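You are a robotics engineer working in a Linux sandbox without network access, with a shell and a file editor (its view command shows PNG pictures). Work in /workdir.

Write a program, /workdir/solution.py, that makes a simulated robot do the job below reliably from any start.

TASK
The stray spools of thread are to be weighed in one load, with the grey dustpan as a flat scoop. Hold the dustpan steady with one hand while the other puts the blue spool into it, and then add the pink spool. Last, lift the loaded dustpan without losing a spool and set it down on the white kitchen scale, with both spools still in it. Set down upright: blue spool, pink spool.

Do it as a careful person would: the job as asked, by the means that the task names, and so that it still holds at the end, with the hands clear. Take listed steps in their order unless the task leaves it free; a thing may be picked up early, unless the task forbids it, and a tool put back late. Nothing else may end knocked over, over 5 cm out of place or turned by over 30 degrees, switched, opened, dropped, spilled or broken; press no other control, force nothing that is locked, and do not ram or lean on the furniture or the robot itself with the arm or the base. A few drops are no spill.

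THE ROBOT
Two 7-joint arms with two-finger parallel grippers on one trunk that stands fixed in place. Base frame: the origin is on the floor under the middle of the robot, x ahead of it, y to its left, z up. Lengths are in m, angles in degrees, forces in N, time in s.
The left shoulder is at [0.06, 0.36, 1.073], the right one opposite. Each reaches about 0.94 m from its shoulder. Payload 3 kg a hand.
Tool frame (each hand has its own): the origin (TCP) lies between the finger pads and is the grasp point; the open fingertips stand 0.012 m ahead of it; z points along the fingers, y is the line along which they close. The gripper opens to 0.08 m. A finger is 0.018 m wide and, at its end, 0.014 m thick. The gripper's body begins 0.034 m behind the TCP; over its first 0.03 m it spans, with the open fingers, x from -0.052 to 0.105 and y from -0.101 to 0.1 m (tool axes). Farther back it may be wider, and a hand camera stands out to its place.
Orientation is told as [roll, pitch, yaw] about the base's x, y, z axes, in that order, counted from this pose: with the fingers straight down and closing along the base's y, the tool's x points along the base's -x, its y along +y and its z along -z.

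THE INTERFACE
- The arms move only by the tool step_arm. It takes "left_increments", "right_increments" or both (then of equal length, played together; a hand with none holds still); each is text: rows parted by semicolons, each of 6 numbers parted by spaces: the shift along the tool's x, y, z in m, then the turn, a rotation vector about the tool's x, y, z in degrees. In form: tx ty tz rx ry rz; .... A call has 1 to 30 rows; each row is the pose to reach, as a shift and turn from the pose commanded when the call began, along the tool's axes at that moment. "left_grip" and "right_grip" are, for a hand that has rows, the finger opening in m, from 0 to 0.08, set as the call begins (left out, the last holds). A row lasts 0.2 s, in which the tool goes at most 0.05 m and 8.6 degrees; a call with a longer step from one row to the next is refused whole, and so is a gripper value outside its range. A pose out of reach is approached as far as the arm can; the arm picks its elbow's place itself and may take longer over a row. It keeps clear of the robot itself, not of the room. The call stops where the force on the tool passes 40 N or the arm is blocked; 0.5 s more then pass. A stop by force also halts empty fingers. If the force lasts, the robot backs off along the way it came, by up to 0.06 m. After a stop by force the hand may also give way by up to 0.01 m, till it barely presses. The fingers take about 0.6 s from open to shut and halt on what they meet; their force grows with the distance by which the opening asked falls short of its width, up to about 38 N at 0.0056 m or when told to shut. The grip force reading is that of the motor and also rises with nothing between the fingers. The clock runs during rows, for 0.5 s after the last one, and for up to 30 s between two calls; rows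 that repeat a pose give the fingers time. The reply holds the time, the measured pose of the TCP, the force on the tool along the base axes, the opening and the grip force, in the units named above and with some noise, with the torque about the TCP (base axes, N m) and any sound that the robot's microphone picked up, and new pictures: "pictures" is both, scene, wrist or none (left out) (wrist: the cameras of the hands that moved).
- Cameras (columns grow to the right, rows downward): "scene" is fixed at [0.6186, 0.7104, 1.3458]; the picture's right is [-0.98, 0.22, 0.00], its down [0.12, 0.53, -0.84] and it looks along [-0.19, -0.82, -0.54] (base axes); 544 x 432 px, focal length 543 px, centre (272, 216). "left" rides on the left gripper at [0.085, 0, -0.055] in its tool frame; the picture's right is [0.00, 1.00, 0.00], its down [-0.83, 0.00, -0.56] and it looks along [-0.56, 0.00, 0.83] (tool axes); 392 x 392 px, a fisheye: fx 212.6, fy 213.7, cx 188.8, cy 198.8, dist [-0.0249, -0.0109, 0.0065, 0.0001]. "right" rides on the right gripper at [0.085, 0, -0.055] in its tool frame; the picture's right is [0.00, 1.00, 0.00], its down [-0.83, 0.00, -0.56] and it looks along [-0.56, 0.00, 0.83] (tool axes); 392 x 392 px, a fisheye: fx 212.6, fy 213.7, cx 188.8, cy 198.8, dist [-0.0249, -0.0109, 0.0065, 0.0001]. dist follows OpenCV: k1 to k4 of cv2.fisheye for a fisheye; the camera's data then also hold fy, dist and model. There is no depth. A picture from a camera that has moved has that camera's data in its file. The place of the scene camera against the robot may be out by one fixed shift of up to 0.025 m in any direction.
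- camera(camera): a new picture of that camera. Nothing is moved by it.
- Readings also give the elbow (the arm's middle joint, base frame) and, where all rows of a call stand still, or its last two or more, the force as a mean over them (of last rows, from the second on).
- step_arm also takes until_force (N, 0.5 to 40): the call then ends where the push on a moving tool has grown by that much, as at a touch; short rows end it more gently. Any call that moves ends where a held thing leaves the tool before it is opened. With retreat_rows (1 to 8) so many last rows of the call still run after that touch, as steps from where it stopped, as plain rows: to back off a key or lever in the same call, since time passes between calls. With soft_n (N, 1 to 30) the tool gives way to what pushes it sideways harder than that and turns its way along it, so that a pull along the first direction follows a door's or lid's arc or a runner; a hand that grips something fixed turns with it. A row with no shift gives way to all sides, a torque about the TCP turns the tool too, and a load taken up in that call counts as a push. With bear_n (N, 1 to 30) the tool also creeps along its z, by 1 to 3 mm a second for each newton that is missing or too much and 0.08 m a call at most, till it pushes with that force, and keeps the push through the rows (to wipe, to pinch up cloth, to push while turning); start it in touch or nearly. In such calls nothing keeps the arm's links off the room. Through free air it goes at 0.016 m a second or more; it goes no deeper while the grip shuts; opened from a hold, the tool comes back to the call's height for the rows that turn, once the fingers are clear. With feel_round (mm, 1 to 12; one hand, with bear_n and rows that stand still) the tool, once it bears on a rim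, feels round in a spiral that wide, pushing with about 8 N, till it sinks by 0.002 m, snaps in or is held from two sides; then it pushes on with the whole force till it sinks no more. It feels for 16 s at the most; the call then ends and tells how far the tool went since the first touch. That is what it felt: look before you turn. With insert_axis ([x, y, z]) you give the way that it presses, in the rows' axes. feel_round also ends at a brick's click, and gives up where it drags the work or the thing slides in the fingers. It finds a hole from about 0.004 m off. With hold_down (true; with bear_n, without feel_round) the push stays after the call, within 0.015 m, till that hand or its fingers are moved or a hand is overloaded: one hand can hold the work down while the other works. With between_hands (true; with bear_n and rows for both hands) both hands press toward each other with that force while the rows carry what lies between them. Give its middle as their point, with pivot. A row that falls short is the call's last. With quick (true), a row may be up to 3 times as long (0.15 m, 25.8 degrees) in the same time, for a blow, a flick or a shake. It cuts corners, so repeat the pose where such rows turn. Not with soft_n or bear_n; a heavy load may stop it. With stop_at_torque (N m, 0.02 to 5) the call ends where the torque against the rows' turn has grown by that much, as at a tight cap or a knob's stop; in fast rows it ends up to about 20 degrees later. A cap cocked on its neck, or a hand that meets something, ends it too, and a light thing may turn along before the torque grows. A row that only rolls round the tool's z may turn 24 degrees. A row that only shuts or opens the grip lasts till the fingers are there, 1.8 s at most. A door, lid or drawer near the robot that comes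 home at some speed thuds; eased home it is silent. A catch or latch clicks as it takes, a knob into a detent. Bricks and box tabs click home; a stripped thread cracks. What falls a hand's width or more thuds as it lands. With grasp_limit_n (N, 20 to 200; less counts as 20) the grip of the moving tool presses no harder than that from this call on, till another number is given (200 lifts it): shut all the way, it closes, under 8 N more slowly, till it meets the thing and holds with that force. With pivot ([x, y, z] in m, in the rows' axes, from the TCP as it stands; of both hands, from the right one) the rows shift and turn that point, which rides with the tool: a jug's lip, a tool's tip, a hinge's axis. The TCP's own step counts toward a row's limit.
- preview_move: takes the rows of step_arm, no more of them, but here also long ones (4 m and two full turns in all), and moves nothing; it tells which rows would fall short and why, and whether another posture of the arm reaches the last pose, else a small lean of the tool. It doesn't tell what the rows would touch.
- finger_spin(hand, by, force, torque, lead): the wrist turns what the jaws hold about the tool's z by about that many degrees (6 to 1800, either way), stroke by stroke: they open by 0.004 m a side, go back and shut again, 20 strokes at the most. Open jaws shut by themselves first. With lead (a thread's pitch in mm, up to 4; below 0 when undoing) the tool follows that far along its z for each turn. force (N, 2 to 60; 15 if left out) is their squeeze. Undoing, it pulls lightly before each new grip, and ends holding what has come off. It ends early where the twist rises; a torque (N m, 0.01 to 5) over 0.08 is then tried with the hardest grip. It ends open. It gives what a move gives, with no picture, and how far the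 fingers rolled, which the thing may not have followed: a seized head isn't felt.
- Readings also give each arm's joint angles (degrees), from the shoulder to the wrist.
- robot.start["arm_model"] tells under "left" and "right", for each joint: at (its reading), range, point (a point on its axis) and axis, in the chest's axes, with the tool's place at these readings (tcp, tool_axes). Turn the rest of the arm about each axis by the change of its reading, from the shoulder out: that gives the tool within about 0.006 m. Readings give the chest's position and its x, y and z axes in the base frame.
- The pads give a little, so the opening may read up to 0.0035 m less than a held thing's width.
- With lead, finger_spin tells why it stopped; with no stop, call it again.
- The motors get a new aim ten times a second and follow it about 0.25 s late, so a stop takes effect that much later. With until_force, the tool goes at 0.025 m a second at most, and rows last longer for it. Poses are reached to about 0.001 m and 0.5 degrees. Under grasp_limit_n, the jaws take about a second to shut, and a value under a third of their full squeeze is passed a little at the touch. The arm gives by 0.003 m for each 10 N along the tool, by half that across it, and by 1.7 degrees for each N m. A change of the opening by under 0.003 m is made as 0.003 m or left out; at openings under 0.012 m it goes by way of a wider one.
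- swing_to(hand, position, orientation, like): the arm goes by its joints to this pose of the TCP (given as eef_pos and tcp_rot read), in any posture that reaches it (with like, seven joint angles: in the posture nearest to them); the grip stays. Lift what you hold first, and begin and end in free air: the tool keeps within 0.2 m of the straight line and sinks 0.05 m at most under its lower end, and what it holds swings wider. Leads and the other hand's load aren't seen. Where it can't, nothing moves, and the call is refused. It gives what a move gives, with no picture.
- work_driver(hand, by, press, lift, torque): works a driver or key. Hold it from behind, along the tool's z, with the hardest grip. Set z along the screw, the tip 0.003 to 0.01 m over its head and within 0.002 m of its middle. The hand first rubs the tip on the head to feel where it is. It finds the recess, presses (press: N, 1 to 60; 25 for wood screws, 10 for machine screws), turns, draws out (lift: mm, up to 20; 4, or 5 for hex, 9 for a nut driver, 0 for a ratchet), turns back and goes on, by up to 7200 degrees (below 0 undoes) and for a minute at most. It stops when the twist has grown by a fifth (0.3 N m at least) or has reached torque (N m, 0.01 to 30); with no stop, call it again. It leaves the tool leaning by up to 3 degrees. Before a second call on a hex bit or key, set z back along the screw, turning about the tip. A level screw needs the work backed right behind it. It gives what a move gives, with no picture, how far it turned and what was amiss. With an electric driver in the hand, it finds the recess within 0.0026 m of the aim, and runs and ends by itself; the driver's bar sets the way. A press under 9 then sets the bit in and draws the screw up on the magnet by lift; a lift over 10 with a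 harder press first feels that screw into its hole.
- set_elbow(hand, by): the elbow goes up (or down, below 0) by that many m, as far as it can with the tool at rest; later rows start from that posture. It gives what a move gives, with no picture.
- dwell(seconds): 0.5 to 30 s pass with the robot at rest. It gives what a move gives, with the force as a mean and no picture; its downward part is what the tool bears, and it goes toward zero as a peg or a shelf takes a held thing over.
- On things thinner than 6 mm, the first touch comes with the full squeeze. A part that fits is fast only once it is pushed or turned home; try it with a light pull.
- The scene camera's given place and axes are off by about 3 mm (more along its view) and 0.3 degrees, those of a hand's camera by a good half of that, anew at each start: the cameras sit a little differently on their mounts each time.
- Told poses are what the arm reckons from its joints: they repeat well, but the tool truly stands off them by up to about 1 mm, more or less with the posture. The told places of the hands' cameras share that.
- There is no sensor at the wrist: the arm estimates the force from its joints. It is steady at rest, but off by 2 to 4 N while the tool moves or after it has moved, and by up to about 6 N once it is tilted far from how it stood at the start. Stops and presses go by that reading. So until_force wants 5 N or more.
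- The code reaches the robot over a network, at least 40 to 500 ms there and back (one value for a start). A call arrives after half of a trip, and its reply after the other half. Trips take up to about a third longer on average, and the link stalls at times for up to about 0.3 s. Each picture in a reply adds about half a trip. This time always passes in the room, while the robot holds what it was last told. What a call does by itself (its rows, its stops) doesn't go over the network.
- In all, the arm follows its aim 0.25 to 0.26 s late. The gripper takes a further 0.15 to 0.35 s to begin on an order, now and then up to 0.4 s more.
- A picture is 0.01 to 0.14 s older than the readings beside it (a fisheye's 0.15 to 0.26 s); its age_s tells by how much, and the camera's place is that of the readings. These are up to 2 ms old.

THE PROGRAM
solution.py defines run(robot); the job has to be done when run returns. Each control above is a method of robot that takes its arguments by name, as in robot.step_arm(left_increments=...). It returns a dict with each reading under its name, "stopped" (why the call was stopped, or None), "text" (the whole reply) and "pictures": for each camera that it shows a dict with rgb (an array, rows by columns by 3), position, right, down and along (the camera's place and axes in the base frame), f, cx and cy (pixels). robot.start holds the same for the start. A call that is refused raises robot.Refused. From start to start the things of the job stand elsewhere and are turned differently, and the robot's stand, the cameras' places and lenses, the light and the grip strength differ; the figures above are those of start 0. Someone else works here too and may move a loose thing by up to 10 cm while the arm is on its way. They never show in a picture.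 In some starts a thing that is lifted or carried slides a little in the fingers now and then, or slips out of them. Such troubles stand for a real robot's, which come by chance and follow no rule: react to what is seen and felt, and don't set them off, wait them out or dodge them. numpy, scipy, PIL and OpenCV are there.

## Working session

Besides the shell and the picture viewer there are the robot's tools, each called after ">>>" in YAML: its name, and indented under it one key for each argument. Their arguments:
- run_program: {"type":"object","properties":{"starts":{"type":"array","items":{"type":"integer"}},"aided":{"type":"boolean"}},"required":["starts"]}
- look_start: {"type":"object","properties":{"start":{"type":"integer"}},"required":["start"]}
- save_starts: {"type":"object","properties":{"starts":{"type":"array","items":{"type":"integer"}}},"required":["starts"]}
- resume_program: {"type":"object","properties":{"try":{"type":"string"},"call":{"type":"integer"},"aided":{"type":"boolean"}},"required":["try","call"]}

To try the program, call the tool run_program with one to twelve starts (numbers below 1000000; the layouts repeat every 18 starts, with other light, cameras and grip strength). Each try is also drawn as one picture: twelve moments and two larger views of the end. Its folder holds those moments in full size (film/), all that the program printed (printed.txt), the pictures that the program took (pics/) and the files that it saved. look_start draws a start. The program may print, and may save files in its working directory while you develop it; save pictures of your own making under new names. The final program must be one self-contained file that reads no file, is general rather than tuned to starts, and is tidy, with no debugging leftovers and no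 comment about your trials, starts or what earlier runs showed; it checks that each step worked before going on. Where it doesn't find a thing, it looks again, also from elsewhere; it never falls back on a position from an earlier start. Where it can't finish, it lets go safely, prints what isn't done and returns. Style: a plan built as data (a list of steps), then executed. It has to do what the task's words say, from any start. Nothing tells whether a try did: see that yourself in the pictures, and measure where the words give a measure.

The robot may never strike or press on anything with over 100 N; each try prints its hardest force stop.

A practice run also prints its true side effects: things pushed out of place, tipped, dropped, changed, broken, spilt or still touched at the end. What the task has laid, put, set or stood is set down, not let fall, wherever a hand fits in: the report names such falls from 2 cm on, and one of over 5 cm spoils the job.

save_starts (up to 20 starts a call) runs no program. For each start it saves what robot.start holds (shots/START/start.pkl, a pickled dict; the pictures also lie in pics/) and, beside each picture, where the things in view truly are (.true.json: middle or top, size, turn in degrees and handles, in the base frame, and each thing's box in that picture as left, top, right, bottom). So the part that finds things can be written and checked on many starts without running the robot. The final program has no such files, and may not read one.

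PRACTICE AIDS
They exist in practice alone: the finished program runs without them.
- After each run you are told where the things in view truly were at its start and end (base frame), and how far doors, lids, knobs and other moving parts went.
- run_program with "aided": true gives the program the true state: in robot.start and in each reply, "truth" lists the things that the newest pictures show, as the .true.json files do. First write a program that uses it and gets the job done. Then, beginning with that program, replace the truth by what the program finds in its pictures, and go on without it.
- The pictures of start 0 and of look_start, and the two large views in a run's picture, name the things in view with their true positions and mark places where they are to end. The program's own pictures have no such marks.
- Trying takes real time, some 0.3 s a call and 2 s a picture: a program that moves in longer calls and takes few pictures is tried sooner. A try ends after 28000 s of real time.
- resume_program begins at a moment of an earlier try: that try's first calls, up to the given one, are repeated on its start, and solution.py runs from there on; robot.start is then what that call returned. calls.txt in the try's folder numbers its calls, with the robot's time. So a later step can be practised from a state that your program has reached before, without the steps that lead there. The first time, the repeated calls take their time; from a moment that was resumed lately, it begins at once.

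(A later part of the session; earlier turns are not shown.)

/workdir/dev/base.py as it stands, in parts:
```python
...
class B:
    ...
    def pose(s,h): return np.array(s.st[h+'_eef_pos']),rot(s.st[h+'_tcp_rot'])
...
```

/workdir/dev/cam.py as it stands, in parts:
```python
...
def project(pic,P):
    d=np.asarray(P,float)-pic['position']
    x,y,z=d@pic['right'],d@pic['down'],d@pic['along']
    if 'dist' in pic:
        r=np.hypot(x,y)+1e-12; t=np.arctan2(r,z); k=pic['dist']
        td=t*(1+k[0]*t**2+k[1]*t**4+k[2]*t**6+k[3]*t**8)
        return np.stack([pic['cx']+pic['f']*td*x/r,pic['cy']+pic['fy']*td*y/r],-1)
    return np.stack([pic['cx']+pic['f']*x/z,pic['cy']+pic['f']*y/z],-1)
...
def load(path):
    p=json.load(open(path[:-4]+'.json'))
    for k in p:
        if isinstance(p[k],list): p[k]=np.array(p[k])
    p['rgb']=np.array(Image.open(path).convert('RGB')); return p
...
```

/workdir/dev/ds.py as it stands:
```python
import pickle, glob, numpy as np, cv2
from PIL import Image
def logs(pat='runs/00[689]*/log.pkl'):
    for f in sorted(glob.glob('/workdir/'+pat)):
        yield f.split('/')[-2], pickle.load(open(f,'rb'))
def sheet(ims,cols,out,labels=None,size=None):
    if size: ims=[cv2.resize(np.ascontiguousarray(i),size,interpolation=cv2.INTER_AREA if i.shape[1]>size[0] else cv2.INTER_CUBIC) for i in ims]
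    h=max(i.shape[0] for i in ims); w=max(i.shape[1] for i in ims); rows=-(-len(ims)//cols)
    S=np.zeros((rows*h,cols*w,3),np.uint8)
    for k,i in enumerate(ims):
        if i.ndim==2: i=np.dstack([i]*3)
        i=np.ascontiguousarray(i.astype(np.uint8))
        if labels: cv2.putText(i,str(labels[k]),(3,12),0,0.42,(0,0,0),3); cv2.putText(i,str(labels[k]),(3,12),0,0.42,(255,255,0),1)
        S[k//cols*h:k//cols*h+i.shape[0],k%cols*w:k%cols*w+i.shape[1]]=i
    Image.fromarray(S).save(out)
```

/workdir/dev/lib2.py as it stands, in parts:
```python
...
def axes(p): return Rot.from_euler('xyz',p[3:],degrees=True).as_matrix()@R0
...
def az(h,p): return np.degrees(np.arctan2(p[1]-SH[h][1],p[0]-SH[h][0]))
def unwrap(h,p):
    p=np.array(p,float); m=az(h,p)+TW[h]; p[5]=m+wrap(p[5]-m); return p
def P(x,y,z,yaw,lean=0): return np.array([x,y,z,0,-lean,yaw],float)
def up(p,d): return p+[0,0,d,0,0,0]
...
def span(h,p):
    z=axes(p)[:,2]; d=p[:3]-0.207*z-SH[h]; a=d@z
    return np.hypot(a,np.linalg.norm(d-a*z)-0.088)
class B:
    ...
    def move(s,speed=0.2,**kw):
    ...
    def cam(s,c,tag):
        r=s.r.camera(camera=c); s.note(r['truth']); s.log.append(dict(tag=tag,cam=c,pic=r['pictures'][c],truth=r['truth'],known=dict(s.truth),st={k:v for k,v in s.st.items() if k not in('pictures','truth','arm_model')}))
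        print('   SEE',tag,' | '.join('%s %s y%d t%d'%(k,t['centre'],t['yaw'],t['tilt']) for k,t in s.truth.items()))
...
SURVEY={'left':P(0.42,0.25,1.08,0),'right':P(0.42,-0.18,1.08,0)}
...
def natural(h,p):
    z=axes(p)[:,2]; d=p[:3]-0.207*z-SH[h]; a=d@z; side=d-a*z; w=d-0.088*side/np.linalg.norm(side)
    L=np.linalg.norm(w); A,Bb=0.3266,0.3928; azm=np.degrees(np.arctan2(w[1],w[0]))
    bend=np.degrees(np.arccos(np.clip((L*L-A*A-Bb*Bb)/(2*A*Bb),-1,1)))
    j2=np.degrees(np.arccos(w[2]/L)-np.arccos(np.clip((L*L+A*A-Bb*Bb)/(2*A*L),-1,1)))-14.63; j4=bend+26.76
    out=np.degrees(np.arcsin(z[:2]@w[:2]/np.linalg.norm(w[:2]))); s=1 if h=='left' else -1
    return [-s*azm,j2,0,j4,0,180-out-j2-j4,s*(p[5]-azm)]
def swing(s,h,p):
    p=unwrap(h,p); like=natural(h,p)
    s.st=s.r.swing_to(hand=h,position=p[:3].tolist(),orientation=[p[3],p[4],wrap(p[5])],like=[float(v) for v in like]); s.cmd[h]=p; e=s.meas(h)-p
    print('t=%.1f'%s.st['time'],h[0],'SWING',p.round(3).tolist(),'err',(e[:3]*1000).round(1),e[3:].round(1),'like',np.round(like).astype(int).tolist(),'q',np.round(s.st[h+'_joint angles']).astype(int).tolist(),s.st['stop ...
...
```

```bash
cd /workdir
python -c "
import pickle
s=pickle.load(open('shots/0/start.pkl','rb'))
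for h in ('left','right'):
    m=s['arm_model'][h]; print(h,[ (j['range']) for j in (m['joints'] if 'joints' in m else m.values()) if isinstance(j,dict)])
"
cat > dev/e6.py <<'E'
def job(b):
    b.move(left=P(0.45,0.40,1.08,0),right=SURVEY['right'])
    out=[]
    for tw in (0,45,90,135,180,-45,-90):
        b.swing('right',P(0.40,-0.22,0.93,22+tw))
        for (x,y) in ((0.26,-0.33),(0.29,-0.30),(0.325,-0.26),(0.297,-0.199),(0.26,-0.2),(0.26,-0.1),(0.26,0.0)):
            for lean in (0,10,-10,20,-20):
                g=unwrap('right',P(x,y,TABLE+0.024,az('right',[x,y])+tw,lean)); a=b.cmd['right']; Ra=axes(a)
                qs=[up(g,0.06),up(g,0.03),g]
                rows=[np.r_[Ra.T@(q[:3]-a[:3]),Rot.from_matrix(Ra.T@axes(q)).as_rotvec(degrees=True)] for q in qs]
                t=b.r.preview_move(right_increments=';'.join(' '.join('%.5f'%v for v in r) for r in rows))['text']
                out.append((tw,x,y,lean,[span('right',q) for q in qs],natural('right',qs[0]),natural('right',g),t))
    pickle.dump(out,open('pv.pkl','wb'))
def run(robot):
    b=B(robot); job(b); print('.\n'*700)
E
cat dev/lib2.py dev/e6.py > solution.py
```

```text
left []
right []
```

>>> run_program:
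  starts: [2]
  aided: true

```text
start 2: the program ran to its end; ended at 38 s after 253 calls; force stops 0; side effects: none; picture: runs/012_start2/film.png
truly, at the start (base frame, m): dustpan middle [0.48, 0.258, 0.772], turned -90.0 degrees; thread spool middle [0.468, -0.03, 0.761], turned 57.0 degrees; dustpan top [0.48, 0.22, 0.745], turned -90.0 degrees; thread spool middle [0.49, -0.223, 0.761], turned -109.0 degrees; kitchen scale pan top [0.763, -0.22, 0.758], turned -90.0 degrees; kitchen scale tare button middle [0.663, -0.285, 0.759], slid to -0.0 (shut 0.0, open 0.002); kitchen scale middle [0.745, -0.22, 0.749], turned -90.0 degrees; lint roller middle [0.721, 0.473, 0.763], turned -69.0 degrees; lot card middle [0.935, -0.18, 0.741], turned -93.0 degrees
truly, at the end (base frame, m): dustpan middle [0.48, 0.258, 0.772], turned -90.0 degrees; thread spool middle [0.468, -0.03, 0.761], turned 57.0 degrees; dustpan top [0.48, 0.22, 0.745], turned -90.0 degrees; thread spool middle [0.49, -0.223, 0.761], turned -109.0 degrees; kitchen scale pan top [0.763, -0.22, 0.758], turned -90.0 degrees; kitchen scale tare button middle [0.663, -0.285, 0.759], slid to -0.0 (shut 0.0, open 0.002); kitchen scale middle [0.745, -0.22, 0.749], turned -90.0 degrees; lint roller middle [0.721, 0.473, 0.763], turned -69.0 degrees
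truly, parts that move: kitchen scale tare button slides from 0 (shut) to 2 (open) mm: -0 at the start, -0 to -0 on the way, -0 at the end
] 
t=3.5 r SWING [0.4, -0.22, 0.93, 0.0, 0.0, 22.0] err [-0.2 -0.3 -0.4] [-0.2 -0.1  0.2] like [22, -17, 0, 161, 0, 36, 0] q [21, -17, 2, 161, 0, 36, 0] 
t=8.1 r SWING [0.4, -0.22, 0.93, 0.0, 0.0, 67.0] err [ 0.  -0.1 -0.2] [-0.1 -0.1  0.1] like [22, -17, 0, 161, 0, 36, -45] q [23, -17, -1, 161, -1, 36, -44] 
t=12.7 r SWING [0.4, -0.22, 0.93, 0.0, 0.0, 112.0] err [-0.3  0.1 -0.2] [-0.1 -0.1  0.1] like [22, -17, 0, 161, 0, 36, -90] q [24, -17, -1, 161, 0, 36, -89] 
t=17.2 r SWING [0.4, -0.22, 0.93, 0.0, 0.0, 157.0] err [-0.1  0.2 -0.4] [-0.2 -0.1 -0.1] like [22, -17, 0, 161, 0, 36, -135] q [24, -17, -1, 161, 0, 36, -134] 
t=21.8 r SWING [0.4, -0.22, 0.93, 0.0, 0.0, 202.0] err [-0.3  0.1 -0.4] [-0.3  0.  -0.1] like [22, -17, 0, 161, 0, 36, -180] q [24, -17, -2, 161, 0, 36, -179] 
t=30.5 r SWING [0.4, -0.22, 0.93, 0.0, 0.0, -23.0] err [ 0.  -0.2 -0.2] [-0.2 -0.1  0.2] like [22, -17, 0, 161, 0, 36, 45] q [22, -17, 1, 161, 0, 36, 45] 
t=35.0 r SWING [0.4, -0.22, 0.93, 0.0, 0.0, -68.0] err [ 0.2 -0.4 -0.2] [ 0.1  0.  -0.1] like [22, -17, 0, 161, 0, 36, 90] q [19, -17, 4, 161, 2, 36, 89] 
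.
.
.
.
.
.
.
.
.
.
.
.
.
.
.
.
.
.
.
.
.
.
.
.
.
.
.
.
.
.
.
.
.
.
.
.
.
.
.
.
.
.
.
.
.
.
.
.
.
.
.
.
.
.
.
.
.
.
.
.
.
.
.
.
.
.
.
.
.
.
.
.
.
.
.
.
.
.
.
.
.
.
.
.
.
.
.
.
.
.
.
.
.
.
.
.
.
.
.
.
.
.
.
.
.
.
.
.
.
.
.
.
.
.
.
.
.
.
.
.
.
.
.
.
.
.
.
.
.
.
.
.
.
.
.
.
.
.
.
.
.
.
.
.
.
.
.
.
.
.
.
.
.
.
.
.
.
.
.
.
.
.
.
.
.
.
.
.
.
.
.
.
.
.
.
.
.
.
.
.
.
.
.
.
.
.
.
.
.
.
.
.
.
.
.
.
.
.
.
.
.
.
.
.
.
.
.
.
.
.
.
.
.
.
.
.
.
.
.
.
.
.
.
.
.
.
.
.
.
.
.
.
.
.
.
.
.
.
.
.
.
.
.
.
.
.
.
.
.
.
.
.
.
.
.
.
.
.
.
.
.
.
.
.
.
.
.
.
.
.
.
.
.
.
.
.
.
.
.
.
.
.
.
.
.
.
.
.
.
.
.
.
.
.
.
.
.
.
.
.
.
.
.
.
.
.
.
.
.
.
.
.
.
.
.
.
.
.
.
.
.
.
.
.
.
.
.
.
.
.
.
.
.
.
.
.
.
.
.
.
.
.
.
.
.
.
.
.
.
.
.
.
.
.
.
.
.
.
.
.
.
.
.
.
.
.
.
.
.
.
.
.
.
.
.
.
.
.
.
.
.
.
.
.
.
.
.
.
.
.
.
.
.
.
.
.
.
.
.
.
.
.
.
.
.
.
.
.
.
.
.
.
.
.
.
.
.
.
.
.
.
.
.
.
.
.
.
.
.
.
.
.
.
.
.
.
.
.
.
.
.
.
.
.
.
.
.
.
.
.
.
.
.
.
.
.
.
.
.
.
.
.
.
.
.
.
.
.
.
.
.
.
.
.
.
.
.
.
.
.
.
.
.
.
.
.
.
.
.
.
.
.
.
.
.
.
.
.
.
.
.
.
.
.
.
.
.
.
.
.
.
.
.
.
.
.
.
.
.
.
.
.
.
.
.
.
.
.
.
.
.
.
.
.
.
.
.
.
.
.
.
.
.
.
.
.
.
.
.
.
.
.
.
.
.
.
.
.
.
.
.
.
.
.
.
.
.
.
.
.
.
.
.
.
.
.
.
.
.
.
.
.
.
.
.
.
.
.
.
.
.
.
.
.
.
.
.
.
.
.
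.
.
.
.
.
.
.
.
.
.
.
.
.
.
.
.
.
.
.
.
.
.
.
.
.
.
.
.
.
.
.
.
.
.
.
.
.
.
.
.
.
.
.
.
.
.
.
.
.
.
.
.
.
.
.
.
.
.
.
.
.
.
.
.
.
.
.
.
.
.
.
.
.
.
.
.
.
.
.
.
.
.
.
.
.
.
.
.
.
.
.
.
.
.
.
.
.
.
.
.
```

```bash
cd /workdir; python - <<'E'
import pickle,re,collections,numpy as np
o=pickle.load(open('runs/012_start2/pv.pkl','rb'))
seen=set()
T=collections.OrderedDict()
for tw,x,y,lean,sp,n0,n1,t in o:
    c='ok' if 'every row' in t else ('B' if 'body' in t else '')+('J'+''.join(sorted(set(re.findall(r'joint (\d)',t)))) if 'joint' in t else '')+('S' if 'itself' in t else '')+('*' if re.search('another posture (of the arm )?reaches',t) else '')
    if c not in seen: seen.add(c); print(c,'::',t[:600].replace('\n',' | '))
    T.setdefault((tw,x,y),[]).append('%3d:%.3f/%3d %-5s'%(lean,min(sp),n1[5],c))
for k,v in T.items(): print('%4d %.2f %.2f'%k,''.join(v))
E
```

```text
J4 :: right hand would fall short: row 1, 2, 3 (row 1: joint 4 at its end (1 is at the shoulder); short by 0.073 m and 5.0 degrees; no clear posture reaches the last pose from here; it does with the tool turned by [-12.0, 9.0, 0.0] degrees about the base axes)
B* :: right hand would fall short: row 1, 2 (row 1: the arm would meet the robot's body; short by 0.035 m and 3.0 degrees; another posture of the arm reaches the last pose)
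ok :: every row is in reach
J4* :: right hand would fall short: row 1 (row 1: joint 4 at its end (1 is at the shoulder); short by 0.027 m and 1.0 degrees; another posture of the arm reaches the last pose)
J2 :: right hand would fall short: row 1, 2, 3 (row 1: joint 2, 4 at its end (1 is at the shoulder); short by 0.062 m and 7.0 degrees; no clear posture reaches the last pose from here; it does with the tool turned by [-15.0, -2.0, 0.0] degrees about the base axes)
B :: right hand would fall short: row 1, 2, 3 (row 1: the arm would meet the robot's body; short by 0.128 m and 14.0 degrees; no clear posture reaches the last pose from here; it does with the tool turned by [14.0, 2.0, 5.0] degrees about the base axes)
* :: right hand would fall short: row 1 (row 1: the arm can't take that pose from this posture; short by 0.048 m and 8.0 degrees; another posture of the arm reaches the last pose)
   0 0.26 -0.33   0:0.122/-17 J4    10:0.100/-41 J4   -10:0.154/  1 B*    20:0.098/-67 J4   -20:0.192/ 17 ok   
   0 0.29 -0.30   0:0.155/-11 J4*   10:0.130/-33 J4*  -10:0.189/  6 ok    20:0.119/-56 J4*  -20:0.227/ 21 ok   
   0 0.33 -0.26   0:0.200/ -5 ok    10:0.172/-25 ok   -10:0.234/ 10 ok    20:0.155/-46 ok   -20:0.272/ 25 ok   
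   0 0.30 -0.20   0:0.203/ -5 ok    10:0.175/-24 ok   -10:0.238/ 11 ok    20:0.158/-45 ok   -20:0.276/ 26 ok   
   0 0.26 -0.20   0:0.173/ -9 ok    10:0.147/-29 J4*  -10:0.208/  8 ok    20:0.133/-52 J4*  -20:0.245/ 23 ok   
   0 0.26 -0.10   0:0.244/  0 ok    10:0.214/-18 ok   -10:0.279/ 15 ok    20:0.194/-37 ok   -20:0.317/ 29 ok   
   0 0.26 0.00   0:0.327/  8 ok    10:0.295/ -8 ok   -10:0.362/ 23 ok    20:0.272/-25 ok   -20:0.401/ 37 ok   
  45 0.26 -0.33   0:0.122/-17 J4*   10:0.106/-32 J4*  -10:0.146/ -2 B*    20:0.099/-45 J4*  -20:0.175/ 11 ok   
  45 0.29 -0.30   0:0.155/-11 J4*   10:0.138/-25 J4*  -10:0.180/  1 ok    20:0.127/-37 J4*  -20:0.210/ 14 ok   
  45 0.33 -0.26   0:0.200/ -5 ok    10:0.180/-18 ok   -10:0.225/  6 ok    20:0.167/-30 ok   -20:0.254/ 18 ok   
  45 0.30 -0.20   0:0.203/ -5 ok    10:0.183/-18 ok   -10:0.228/  6 ok    20:0.170/-29 ok   -20:0.258/ 19 ok   
  45 0.26 -0.20   0:0.173/ -9 ok    10:0.155/-22 J4*  -10:0.198/  3 ok    20:0.143/-34 J4*  -20:0.228/ 16 ok   
  45 0.26 -0.10   0:0.244/  0 ok    10:0.223/-12 ok   -10:0.269/ 11 ok    20:0.208/-23 ok   -20:0.298/ 22 ok   
  45 0.26 0.00   0:0.327/  8 ok    10:0.305/ -3 ok   -10:0.352/ 19 ok    20:0.288/-13 ok   -20:0.381/ 30 ok   
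  90 0.26 -0.33   0:0.122/-17 J4    10:0.125/-15 J4   -10:0.125/-15 J4    20:0.134/ -9 J4*  -20:0.134/ -9 J2   
  90 0.29 -0.30   0:0.155/-11 J4*   10:0.158/-10 J4*  -10:0.158/-10 J4*   20:0.167/ -5 J4*  -20:0.167/ -5 J4*  
  90 0.33 -0.26   0:0.200/ -5 ok    10:0.202/ -4 ok   -10:0.202/ -4 ok    20:0.210/ -1 ok   -20:0.210/ -1 ok   
  90 0.30 -0.20   0:0.203/ -5 ok    10:0.205/ -4 ok   -10:0.205/ -4 ok    20:0.213/  0 ok   -20:0.213/  0 ok   
  90 0.26 -0.20   0:0.173/ -9 ok    10:0.176/ -7 ok   -10:0.176/ -7 ok    20:0.184/ -3 ok   -20:0.184/ -3 ok   
  90 0.26 -0.10   0:0.244/  0 ok    10:0.246/  0 ok   -10:0.246/  0 ok    20:0.252/  3 ok   -20:0.252/  3 ok   
  90 0.26 0.00   0:0.327/  8 ok    10:0.328/  8 ok   -10:0.328/  8 ok    20:0.334/ 10 ok   -20:0.334/ 10 ok   
 135 0.26 -0.33   0:0.122/-17 J4*   10:0.146/ -2 J4*  -10:0.106/-32 J4*   20:0.175/ 11 ok   -20:0.099/-45 J4*  
 135 0.29 -0.30   0:0.155/-11 J4*   10:0.180/  1 ok   -10:0.138/-25 J4*   20:0.210/ 14 ok   -20:0.127/-37 J4*  
 135 0.33 -0.26   0:0.200/ -5 ok    10:0.225/  6 ok   -10:0.180/-18 ok    20:0.254/ 18 ok   -20:0.167/-30 ok   
 135 0.30 -0.20   0:0.203/ -5 ok    10:0.228/  6 ok   -10:0.183/-18 ok    20:0.258/ 19 ok   -20:0.170/-29 ok   
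 135 0.26 -0.20   0:0.173/ -9 ok    10:0.198/  3 ok   -10:0.155/-22 J4*   20:0.228/ 16 ok   -20:0.143/-34 J4*  
 135 0.26 -0.10   0:0.244/  0 ok    10:0.269/ 11 ok   -10:0.223/-12 ok    20:0.298/ 22 ok   -20:0.208/-23 ok   
 135 0.26 0.00   0:0.327/  8 ok    10:0.352/ 19 ok   -10:0.305/ -3 ok    20:0.381/ 30 ok   -20:0.288/-13 ok   
 180 0.26 -0.33   0:0.122/-17 B*    10:0.154/  1 B*   -10:0.100/-41 B*    20:0.192/ 17 J4*  -20:0.098/-67 B    
 180 0.29 -0.30   0:0.155/-11 B*    10:0.189/  6 B*   -10:0.130/-33 B*    20:0.227/ 21 ok   -20:0.119/-56 B    
 180 0.33 -0.26   0:0.200/ -5 B*    10:0.234/ 10 ok   -10:0.172/-25 B*    20:0.272/ 25 ok   -20:0.155/-46 B*   
 180 0.30 -0.20   0:0.203/ -5 J4*   10:0.238/ 11 ok   -10:0.175/-24 J4*   20:0.276/ 26 ok   -20:0.158/-45 B*   
 180 0.26 -0.20   0:0.173/ -9 B*    10:0.208/  8 ok   -10:0.147/-29 B*    20:0.245/ 23 ok   -20:0.133/-52 B*   
 180 0.26 -0.10   0:0.244/  0 ok    10:0.279/ 15 ok   -10:0.214/-18 ok    20:0.317/ 29 ok   -20:0.194/-37 *    
 180 0.26 0.00   0:0.327/  8 ok    10:0.362/ 23 ok   -10:0.295/ -8 ok    20:0.401/ 37 ok   -20:0.272/-25 ok   
 -45 0.26 -0.33   0:0.122/-17 J4*   10:0.106/-32 J4*  -10:0.146/ -2 J4*   20:0.099/-45 J4*  -20:0.175/ 11 ok   
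 -45 0.29 -0.30   0:0.155/-11 J4*   10:0.138/-25 J4*  -10:0.180/  1 ok    20:0.127/-37 J4*  -20:0.210/ 14 ok   
 -45 0.33 -0.26   0:0.200/ -5 ok    10:0.180/-18 ok   -10:0.225/  6 ok    20:0.167/-30 ok   -20:0.254/ 18 ok   
 -45 0.30 -0.20   0:0.203/ -5 ok    10:0.183/-18 ok   -10:0.228/  6 ok    20:0.170/-29 ok   -20:0.258/ 19 ok   
 -45 0.26 -0.20   0:0.173/ -9 ok    10:0.155/-22 J4*  -10:0.198/  3 ok    20:0.143/-34 J4*  -20:0.228/ 16 ok   
 -45 0.26 -0.10   0:0.244/  0 ok    10:0.223/-12 ok   -10:0.269/ 11 ok    20:0.208/-23 ok   -20:0.298/ 22 ok   
 -45 0.26 0.00   0:0.327/  8 ok    10:0.305/ -3 ok   -10:0.352/ 19 ok    20:0.288/-13 ok   -20:0.381/ 30 ok   
 -90 0.26 -0.33   0:0.122/-17 J4    10:0.125/-15 J4*  -10:0.125/-15 J4    20:0.134/ -9 J2   -20:0.134/ -9 J4*  
 -90 0.29 -0.30   0:0.155/-11 J4*   10:0.158/-10 J4*  -10:0.158/-10 J4*   20:0.167/ -5 J4*  -20:0.167/ -5 J4*  
 -90 0.33 -0.26   0:0.200/ -5 ok    10:0.202/ -4 ok   -10:0.202/ -4 ok    20:0.210/ -1 ok   -20:0.210/ -1 ok   
 -90 0.30 -0.20   0:0.203/ -5 ok    10:0.205/ -4 ok   -10:0.205/ -4 ok    20:0.213/  0 ok   -20:0.213/  0 ok   
 -90 0.26 -0.20   0:0.173/ -9 ok    10:0.176/ -7 ok   -10:0.176/ -7 ok    20:0.184/ -3 ok   -20:0.184/ -3 ok   
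 -90 0.26 -0.10   0:0.244/  0 ok    10:0.246/  0 ok   -10:0.246/  0 ok    20:0.252/  3 ok   -20:0.252/  3 ok   
 -90 0.26 0.00   0:0.327/  8 ok    10:0.328/  8 ok   -10:0.328/  8 ok    20:0.334/ 10 ok   -20:0.334/ 10 ok   
```

```bash
cd /workdir
cd dev; python - <<'E'
from ds import *
for n,l in logs('runs/00[689]*/log.pkl'):
    prev=None
    for e in l:
        k=e['known']
        if prev and e['tag'].endswith(('near','hover','around')):
            for o in k:
                if o in prev and np.linalg.norm(np.subtract(k[o]['centre'],prev[o]['centre']))>0.01 and e['tag'].startswith(o): print(n,e['tag'],o,prev[o]['centre'],'->',k[o]['centre'],prev[o]['yaw'],k[o]['yaw'])
        prev=k
E
python -c "
import pickle
s=pickle.load(open('/workdir/shots/0/start.pkl','rb'))
m=s['arm_model']['left']; print(m.keys() if isinstance(m,dict) else type(m)); print(str(m)[:900])"
```

```text
006_start2 pan_near pan [0.48, 0.258, 0.772] -> [0.468, 0.349, 0.772] -90.0 -91.0
008_start1 blue_near blue [0.45, -0.178, 0.761] -> [0.407, -0.125, 0.761] -48.0 -46.0
008_start2 blue_near blue [0.468, -0.03, 0.761] -> [0.403, -0.003, 0.762] 57.0 57.0
008_start2 blue_near blue [0.403, -0.003, 0.762] -> [0.38, 0.007, 0.761] 57.0 58.0
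009_start13 blue_near blue [0.371, -0.296, 0.761] -> [0.39, -0.221, 0.761] -77.0 -77.0
009_start16 pan_near pan [0.48, 0.258, 0.772] -> [0.463, 0.201, 0.772] -90.0 -89.0
009_start16 pan_near pan [0.463, 0.201, 0.772] -> [0.457, 0.179, 0.772] -89.0 -90.0
009_start6 pan_near pan [0.38, 0.308, 0.772] -> [0.355, 0.356, 0.772] -90.0 -90.0
009_start6 pan_near pan [0.355, 0.356, 0.772] -> [0.35, 0.366, 0.772] -90.0 -90.0
009_start8 pink_near pink [0.312, -0.188, 0.761] -> [0.342, -0.126, 0.761] 16.0 18.0
dict_keys(['at', 'range', 'point', 'axis', 'slides', 'tcp', 'tool_axes'])
{'at': [31.52, -14.29, 9.59, 134.23, 2.73, 59.83, 39.44], 'range': [[-164.0, 164.0], [-99.0, 99.0], [-164.0, 164.0], [6.0, 174.0], [-164.0, 164.0], [-33.0, 179.0], [-209.0, 119.0]], 'point': [[0.06, 0.36, 0.0], [0.06, 0.36, 0.0], [-0.0065, 0.4008, 0.3062], [0.0535, 0.3478, 0.3263], [0.3394, 0.1074, 0.205], [0.3394, 0.1074, 0.205], [0.4075, 0.0514, 0.0981]], 'axis': [[0.0, 0.0, -1.0], [0.5229, 0.8524, 0.0], [0.2104, -0.1291, -0.9691], [0.6532, 0.7561, 0.0411], [-0.668, 0.5498, 0.5016], [0.6354, 0.7721, -0.0001], [-0.0008, 0.0008, 1.0]], 'slides': [False, False, False, False, False, False, False], 'tcp': [0.4076, 0.0514, -0.0019], 'tool_axes': [[-1.0, 0.0002, -0.0008], [0.0002, 1.0, -0.0008], [0.0008, -0.0008, -1.0]]}
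```

```bash
cd /workdir
cat > dev/s1_geom.py <<'E'
"""Load two spools into the dustpan and set the loaded dustpan on the kitchen scale.

A pose is [x, y, z, roll, pitch, yaw] in the base frame, in metres and degrees.
Things are found by fitting the outlines of simple models to the hand cameras' pictures.
"""
from collections import namedtuple

import cv2
import numpy as np
from scipy.optimize import linprog
from scipy.spatial import ConvexHull
from scipy.spatial.transform import Rotation

TABLE = 0.74


# ---------------------------------------------------------------- geometry

def pose_of(x, y, height=0.0, yaw=0.0, lean=0.0):
    """A pose over the table; a hand with a lean points its fingers ahead."""
    return np.array([x, y, TABLE + height, 0.0, -lean, yaw])


def raised(pose, by):
    return pose + [0, 0, by, 0, 0, 0]


def wrap(angle):
    return (angle + 180.0) % 360.0 - 180.0


def unit(vectors):
    return vectors / (np.linalg.norm(vectors, axis=-1, keepdims=True) + 1e-12)


def distance(a, b):
    return float(np.hypot(a[0] - b[0], a[1] - b[1]))


def axes_of(poses):
    return Rotation.from_euler("xyz", poses[..., 3:], degrees=True).as_matrix()


def placed(poses, points):
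    """Points of a thing in the base frame, for one pose of it or for many."""
    return np.asarray(points) @ np.swapaxes(axes_of(poses), -1, -2) + poses[..., None, :3]


def within(pose, points):
    """Points of the base frame in the frame of a pose."""
    return (np.asarray(points) - pose[:3]) @ axes_of(pose)


def combined(pose, offset):
    """The pose that lies at an offset from another, told in that one's frame."""
    offset = np.asarray(offset, float)
    angles = Rotation.from_matrix(axes_of(pose) @ axes_of(offset)).as_euler("xyz", degrees=True)
    return np.r_[placed(pose, offset[:3])[0], angles]


def inverse(pose):
    angles = Rotation.from_matrix(axes_of(pose).T).as_euler("xyz", degrees=True)
    return np.r_[within(pose, np.zeros(3)), angles]


def lattice(*ranges):
    return np.stack(np.meshgrid(*ranges, indexing="ij"), -1).reshape(-1, len(ranges)).astype(float)


def ring(radius, z, count=20):
    angles = np.linspace(0, 2 * np.pi, count, endpoint=False)
    return np.c_[radius * np.cos(angles), radius * np.sin(angles), np.full(count, z)]


class Solid:
    """A convex part of a thing, with probe points along its edges."""

    def __init__(self, corners, spacing=0.008):
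        corners = np.asarray(corners, float)
        hull = ConvexHull(corners)
        normals = hull.equations[:, :3]
        rows = []
        for face, (triangle, neighbours) in enumerate(zip(hull.simplices, hull.neighbors)):
            for opposite, other in enumerate(neighbours):
                if other > face and normals[face] @ normals[other] < 0.99999:
                    a, b = corners[np.delete(triangle, opposite)]
                    count = max(1, round(np.linalg.norm(b - a) / spacing))
                    rows += [(a + (k + 0.5) / count * (b - a), b - a, normals[face], normals[other])
                             for k in range(count)]
        self.points, self.along, self.one_side, self.other_side = np.swapaxes(rows, 0, 1)
        self.faces = np.unique(hull.equations.round(7), axis=0)

    def outline(self, eye):
        """The probe points on the silhouette as seen from eye, and the way out at each."""
        sight = self.points - eye
        on_edge = (sight * self.one_side).sum(1) * (sight * self.other_side).sum(1) < 0
        out = unit(np.cross(self.along, sight))
        out *= np.sign((out * (self.one_side + self.other_side)).sum(1, keepdims=True))
        return self.points[on_edge], out[on_edge]

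    def met_at(self, eye, points):
        """Where the lines from eye through points enter the part: 1 at the point, inf if never."""
        rate = (points - eye) @ self.faces[:, :3].T + 1e-12
        reach = -(self.faces[:, :3] @ eye + self.faces[:, 3]) / rate
        enters = np.where(rate < 0, reach, 0).max(1)
        return np.where(enters < np.where(rate > 0, reach, np.inf).min(1), enters, np.inf)


def silhouette(parts, eye):
    """The outline of several parts together."""
    points, outs = [], []
    for part in parts:
        edge, out = part.outline(eye)
        free = np.ones(len(edge), bool)
        for other in parts:
            if other is not part:
                free &= np.isinf(other.met_at(eye, edge))
        points.append(edge[free])
        outs.append(out[free])
    return np.vstack(points), np.vstack(outs)


# ---------------------------------------------------------------- the things

# The dustpan's frame lies under the middle of its length, with x toward the lip.
PAN_BACK, PAN_LIP, PAN_SIDE, PAN_WALL, PAN_FLOOR = -0.042, 0.1715, 0.1225, 0.048, 0.0045
PAN_BODY = Solid([(x, y, z) for y in (-PAN_SIDE, PAN_SIDE) for x, z in (
    (PAN_BACK, 0), (PAN_BACK, PAN_WALL), (0.012, PAN_WALL), (PAN_LIP, 0.002), (PAN_LIP, 0))], 0.012)
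PAN_HANDLE = Solid([(x, y, z + 0.043 - 0.076 * (x + 0.04))
                    for x, radius in ((-0.04, 0.0105), (-0.16, 0.0115), (-0.167, 0.009), (-0.1715, 0.003))
                    for y, z, _ in ring(radius, 0, 24)], 0.005)
PAN = (PAN_BODY, PAN_HANDLE)

# The spool's frame lies at its middle, with z along its axis.
SPOOL_RADIUS, SPOOL_HALF, THREAD_RADIUS, THREAD_HALF = 0.014, 0.0215, 0.0125, 0.019
SPOOL = tuple(Solid(np.vstack([ring(radius, low), ring(radius, high)]), 0.004) for radius, low, high in (
    (THREAD_RADIUS, -THREAD_HALF, THREAD_HALF),
    (SPOOL_RADIUS, THREAD_HALF, SPOOL_HALF), (SPOOL_RADIUS, -SPOOL_HALF, -THREAD_HALF)))

# The scale's frame lies under its middle, with x away from the display.
SCALE_HALF, SCALE_TOP = np.array([0.11, 0.10]), 0.018
SCALE_PLATFORM, SCALE_BUTTON = (0.018, 0.0, SCALE_TOP), (-0.082, -0.065, SCALE_TOP + 0.002)
SCALE = (Solid([(x + np.sign(x) * (SCALE_HALF[0] - 0.018), y + np.sign(y) * (SCALE_HALF[1] - 0.018), z)
                for x, y, _ in ring(0.018, 0, 24)[1::2] for z in (0.008, SCALE_TOP)], 0.01),)
E
cat > dev/ov.py <<'E'
from s1_geom import *
from ds import *
import cam
def tpose(name,t):
    c=np.array(t['centre'],float)
    if name=='pan': return np.r_[c[:2],c[2]-0.032,0,0,t['yaw']]
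    if name=='scale': return np.r_[c[:2],TABLE,0,0,t['yaw']+90]
    return np.r_[c,0,0,0]
M=dict(pan=PAN,scale=SCALE,blue=SPOOL,pink=SPOOL)
def draw(pic,items,k=2):
    im=cv2.resize(pic['rgb'],None,fx=k,fy=k,interpolation=cv2.INTER_CUBIC)
    for n,p,*col in items:
        pts,_=silhouette(M[n],within(p,pic['position']))
        for u,v in cam.project(pic,placed(p,pts)):
            cv2.circle(im,(int(round((u+.5)*k-.5)),int(round((v+.5)*k-.5))),1,col[0] if col else (0,255,0),-1)
    return im
if __name__=='__main__':
    L=dict(logs()); ims=[]
    for n,tag in (('008_start1','pan_hover'),('008_start1','pan_near'),('008_start1','choked'),('008_start1','pink_check'),('008_start0','blue_near'),('008_start0','scale')):
        e=[e for e in L[n] if e['tag']==tag][-1]
        ims.append(draw(e['pic'],[(k,tpose(k,t)) for k,t in e['known'].items()]))
    sheet(ims,3,'../tmp/a.png',size=(620,620))
E
cd dev; python ov.py
```

```text
(no output)
```

View /workdir/tmp/a.png

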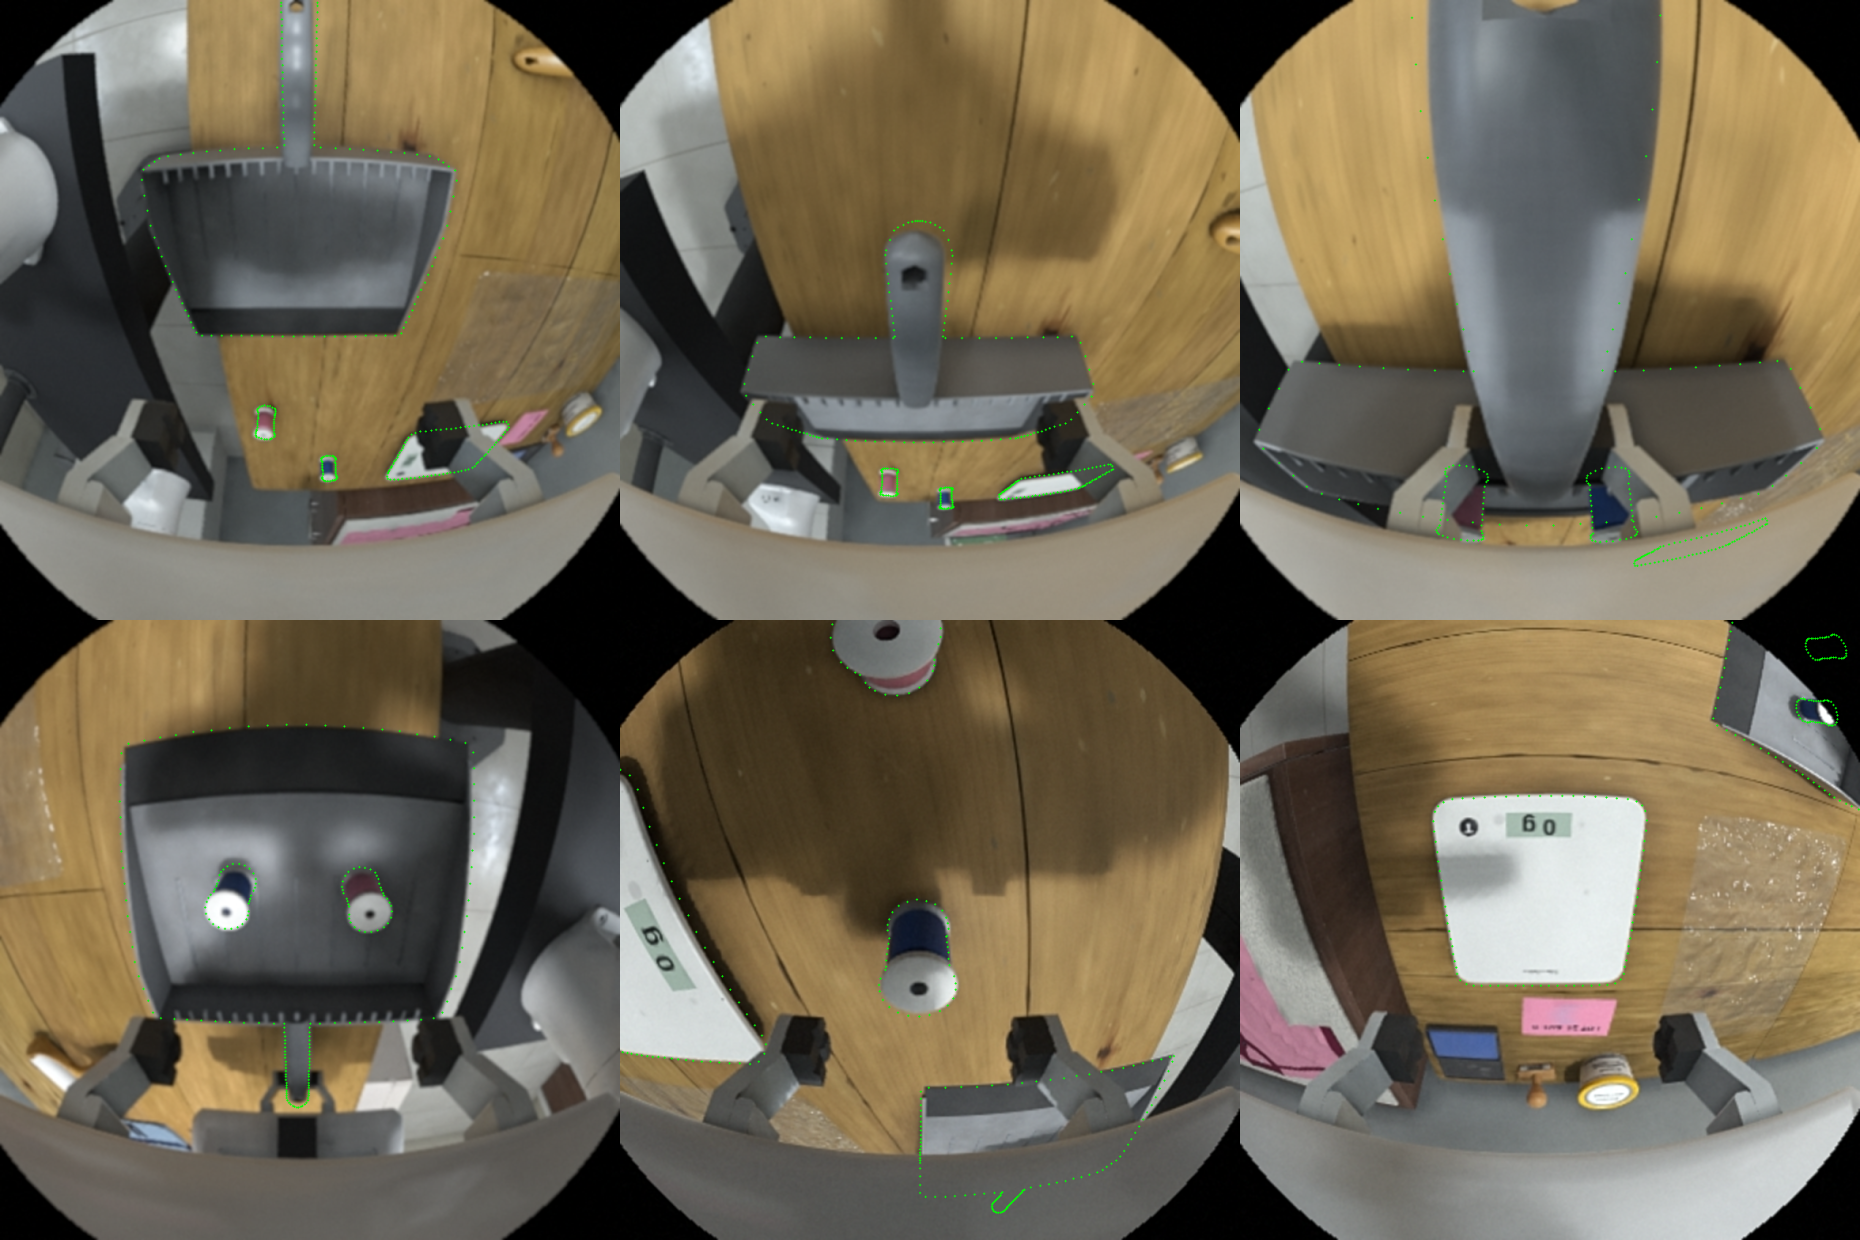

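```bash
cd /workdir/dev; cat > cs.py <<'E'
from ov import *
S={}
def add(k,pic,P):
    uv=cam.project(pic,P); ok=(uv[:,0]>8)&(uv[:,0]<384)&(uv[:,1]>5)&(uv[:,1]<235)&(np.hypot(uv[:,0]-196,uv[:,1]-196)<205)
    if ok.sum()==0: return
    im=cv2.GaussianBlur(pic['rgb'].astype(np.float32),(0,0),0.8)+6
    c=np.log(im[uv[ok,1].round().astype(int),uv[ok,0].round().astype(int)])
    S.setdefault(k,[]).append(np.median(np.c_[c[:,0]-c[:,1],c[:,2]-c[:,1],c[:,0]-c[:,2],c.mean(1)],0))
for n,l in logs():
    for e in l:
        pic=e['pic']; k=e['known']; eye=pic['position']; sc=tpose('scale',k['scale']); pan=tpose('pan',k['pan'])
        if e['tag'] in('survey','scale'):
            add('scale',pic,placed(sc,lattice([-.03,.03,.07],[-.05,0,.05],[.018])))
            add('bag',pic,placed(sc,lattice([-.05,0,.1],[.22,.3,.38],[.002])))
            add('cab',pic,placed(sc,lattice([-.1,0,.1],[-.225],[.03])))
            add('card',pic,placed(sc,lattice([.175],[.02,.05],[.002])))
            add('button',pic,placed(sc,lattice([-.086],[-.065],[.02])))
            add('display',pic,placed(sc,lattice([-.08],[-.022,.022],[.018])))
        if e['tag'] in('survey','pan_hover','pan_near'):
            add('floor',pic,placed(pan,lattice([.03,.1],[-.05,0,.05],[.004])))
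            add('lip',pic,placed(pan,lattice([.15],[-.05,0,.05],[.004])))
            add('handle',pic,placed(pan,lattice([-.08,-.1,-.12],[0],[.05])))
        if e['tag'] in('pan_near','choked'): add('wall',pic,placed(pan,lattice([-.042],[-.07,.07],[.015,.02])))
        if e['tag'] in('pan_near','choked','pan_hover'): add('wood',pic,placed(pan,lattice([-.1,-.13],[.04,.06],[0]))); add('woodAO',pic,placed(pan,lattice([-.046],[.05,.08],[0])))
        for c in('blue','pink'):
            if k[c]['tilt']>10 or not(e['tag'] in('survey',c+'_near',c+'_hover',c+'_check','pan_hover')): continue
            p=tpose(c,k[c]); d=eye-p[:3]; r=unit(d[:2]); ang=np.degrees(np.arctan2(np.hypot(*d[:2]),d[2]))
            add('flange',pic,placed(p,ring(.009,.0215,8)))
            if ang>22: add(c,pic,placed(p,[[*(r*.0125),z] for z in(-.006,-.002,.002)]))
for k,v in S.items():
    v=np.array(v); print('%-8s n=%3d'%(k,len(v)),' | '.join('%s '%nm+' '.join('%5.2f'%x for x in np.percentile(v[:,i],[0,5,50,95,100])) for i,nm in enumerate(('r-g','b-g','r-b','L'))))
L=dict(logs('runs/011*/log.pkl')); l=[e for n in L for e in L[n] if e['tag']=='lifted']
sheet([draw(e['pic'],[('pan',tpose('pan',e['known']['pan']))],1) for e in l[:5]]+[e['pic']['rgb'] for e in L['011_start6'] if e['tag'].startswith('down')],5,'../tmp/a.png',size=(330,330))
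E
python cs.py
```

```text
scale    n= 32 r-g -0.06 -0.05  0.01  0.03  0.03 | b-g -0.05 -0.05 -0.01  0.04  0.04 | r-b -0.10 -0.07  0.03  0.07  0.08 | L  5.20  5.23  5.40  5.52  5.53
bag      n= 36 r-g  0.12  0.12  0.18  0.22  0.23 | b-g -0.36 -0.36 -0.29 -0.23 -0.23 | r-b  0.36  0.37  0.47  0.57  0.59 | L  4.62  4.63  4.83  4.96  4.97
button   n= 32 r-g -0.06 -0.04  0.02  0.04  0.04 | b-g -0.06 -0.04  0.01  0.06  0.07 | r-b -0.10 -0.08  0.01  0.07  0.08 | L  4.23  4.34  4.62  5.08  5.11
display  n= 36 r-g -0.13 -0.12 -0.07 -0.04 -0.03 | b-g -0.10 -0.10 -0.07 -0.02  0.01 | r-b -0.12 -0.09  0.00  0.05  0.05 | L  4.94  4.98  5.13  5.28  5.32
floor    n= 45 r-g -0.07 -0.07 -0.01  0.03  0.07 | b-g -0.11 -0.03  0.02  0.06  0.07 | r-b -0.15 -0.13 -0.02  0.05  0.18 | L  4.21  4.40  4.67  5.18  5.21
lip      n= 42 r-g -0.06 -0.05  0.00  0.04  0.05 | b-g -0.05 -0.04 -0.00  0.07  0.08 | r-b -0.12 -0.11 -0.00  0.07  0.08 | L  3.27  3.52  4.02  4.37  4.38
handle   n= 53 r-g -0.08 -0.07 -0.02  0.02  0.13 | b-g -0.22 -0.02  0.02  0.09  0.09 | r-b -0.16 -0.15 -0.03  0.03  0.35 | L  4.04  4.21  4.81  5.24  5.42
flange   n=112 r-g -0.04 -0.03  0.01  0.04  0.06 | b-g -0.06 -0.05 -0.01  0.03  0.06 | r-b -0.09 -0.04  0.01  0.09  0.10 | L  4.63  4.86  5.40  5.56  5.56
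blue     n= 46 r-g -0.50 -0.47 -0.27 -0.07 -0.01 | b-g  0.18  0.22  0.44  0.58  0.59 | r-b -1.08 -1.05 -0.70 -0.29 -0.19 | L  3.12  3.31  3.74  4.43  4.63
pink     n= 38 r-g  0.37  0.38  0.47  0.58  0.59 | b-g -0.10 -0.02  0.08  0.16  0.19 | r-b  0.21  0.24  0.39  0.58  0.67 | L  3.82  3.84  4.16  4.89  4.93
cab      n= 23 r-g  0.22  0.24  0.28  0.33  0.33 | b-g -0.25 -0.22 -0.19 -0.14 -0.13 | r-b  0.37  0.38  0.45  0.55  0.58 | L  3.65  3.73  4.07  4.27  4.30
wood     n= 45 r-g  0.15  0.17  0.23  0.27  0.28 | b-g -0.58 -0.55 -0.46 -0.38 -0.35 | r-b  0.50  0.57  0.68  0.81  0.85 | L  3.92  4.03  4.72  4.97  5.01
woodAO   n= 44 r-g  0.10  0.11  0.22  0.28  0.31 | b-g -0.57 -0.55 -0.38 -0.15 -0.14 | r-b  0.25  0.26  0.60  0.82  0.89 | L  3.01  3.47  4.43  4.70  4.93
wall     n= 19 r-g -0.00  0.00  0.07  0.20  0.22 | b-g -0.47 -0.34 -0.08 -0.00 -0.00 | r-b -0.00  0.01  0.15  0.55  0.68 | L  3.79  4.03  4.33  4.48  4.86
```

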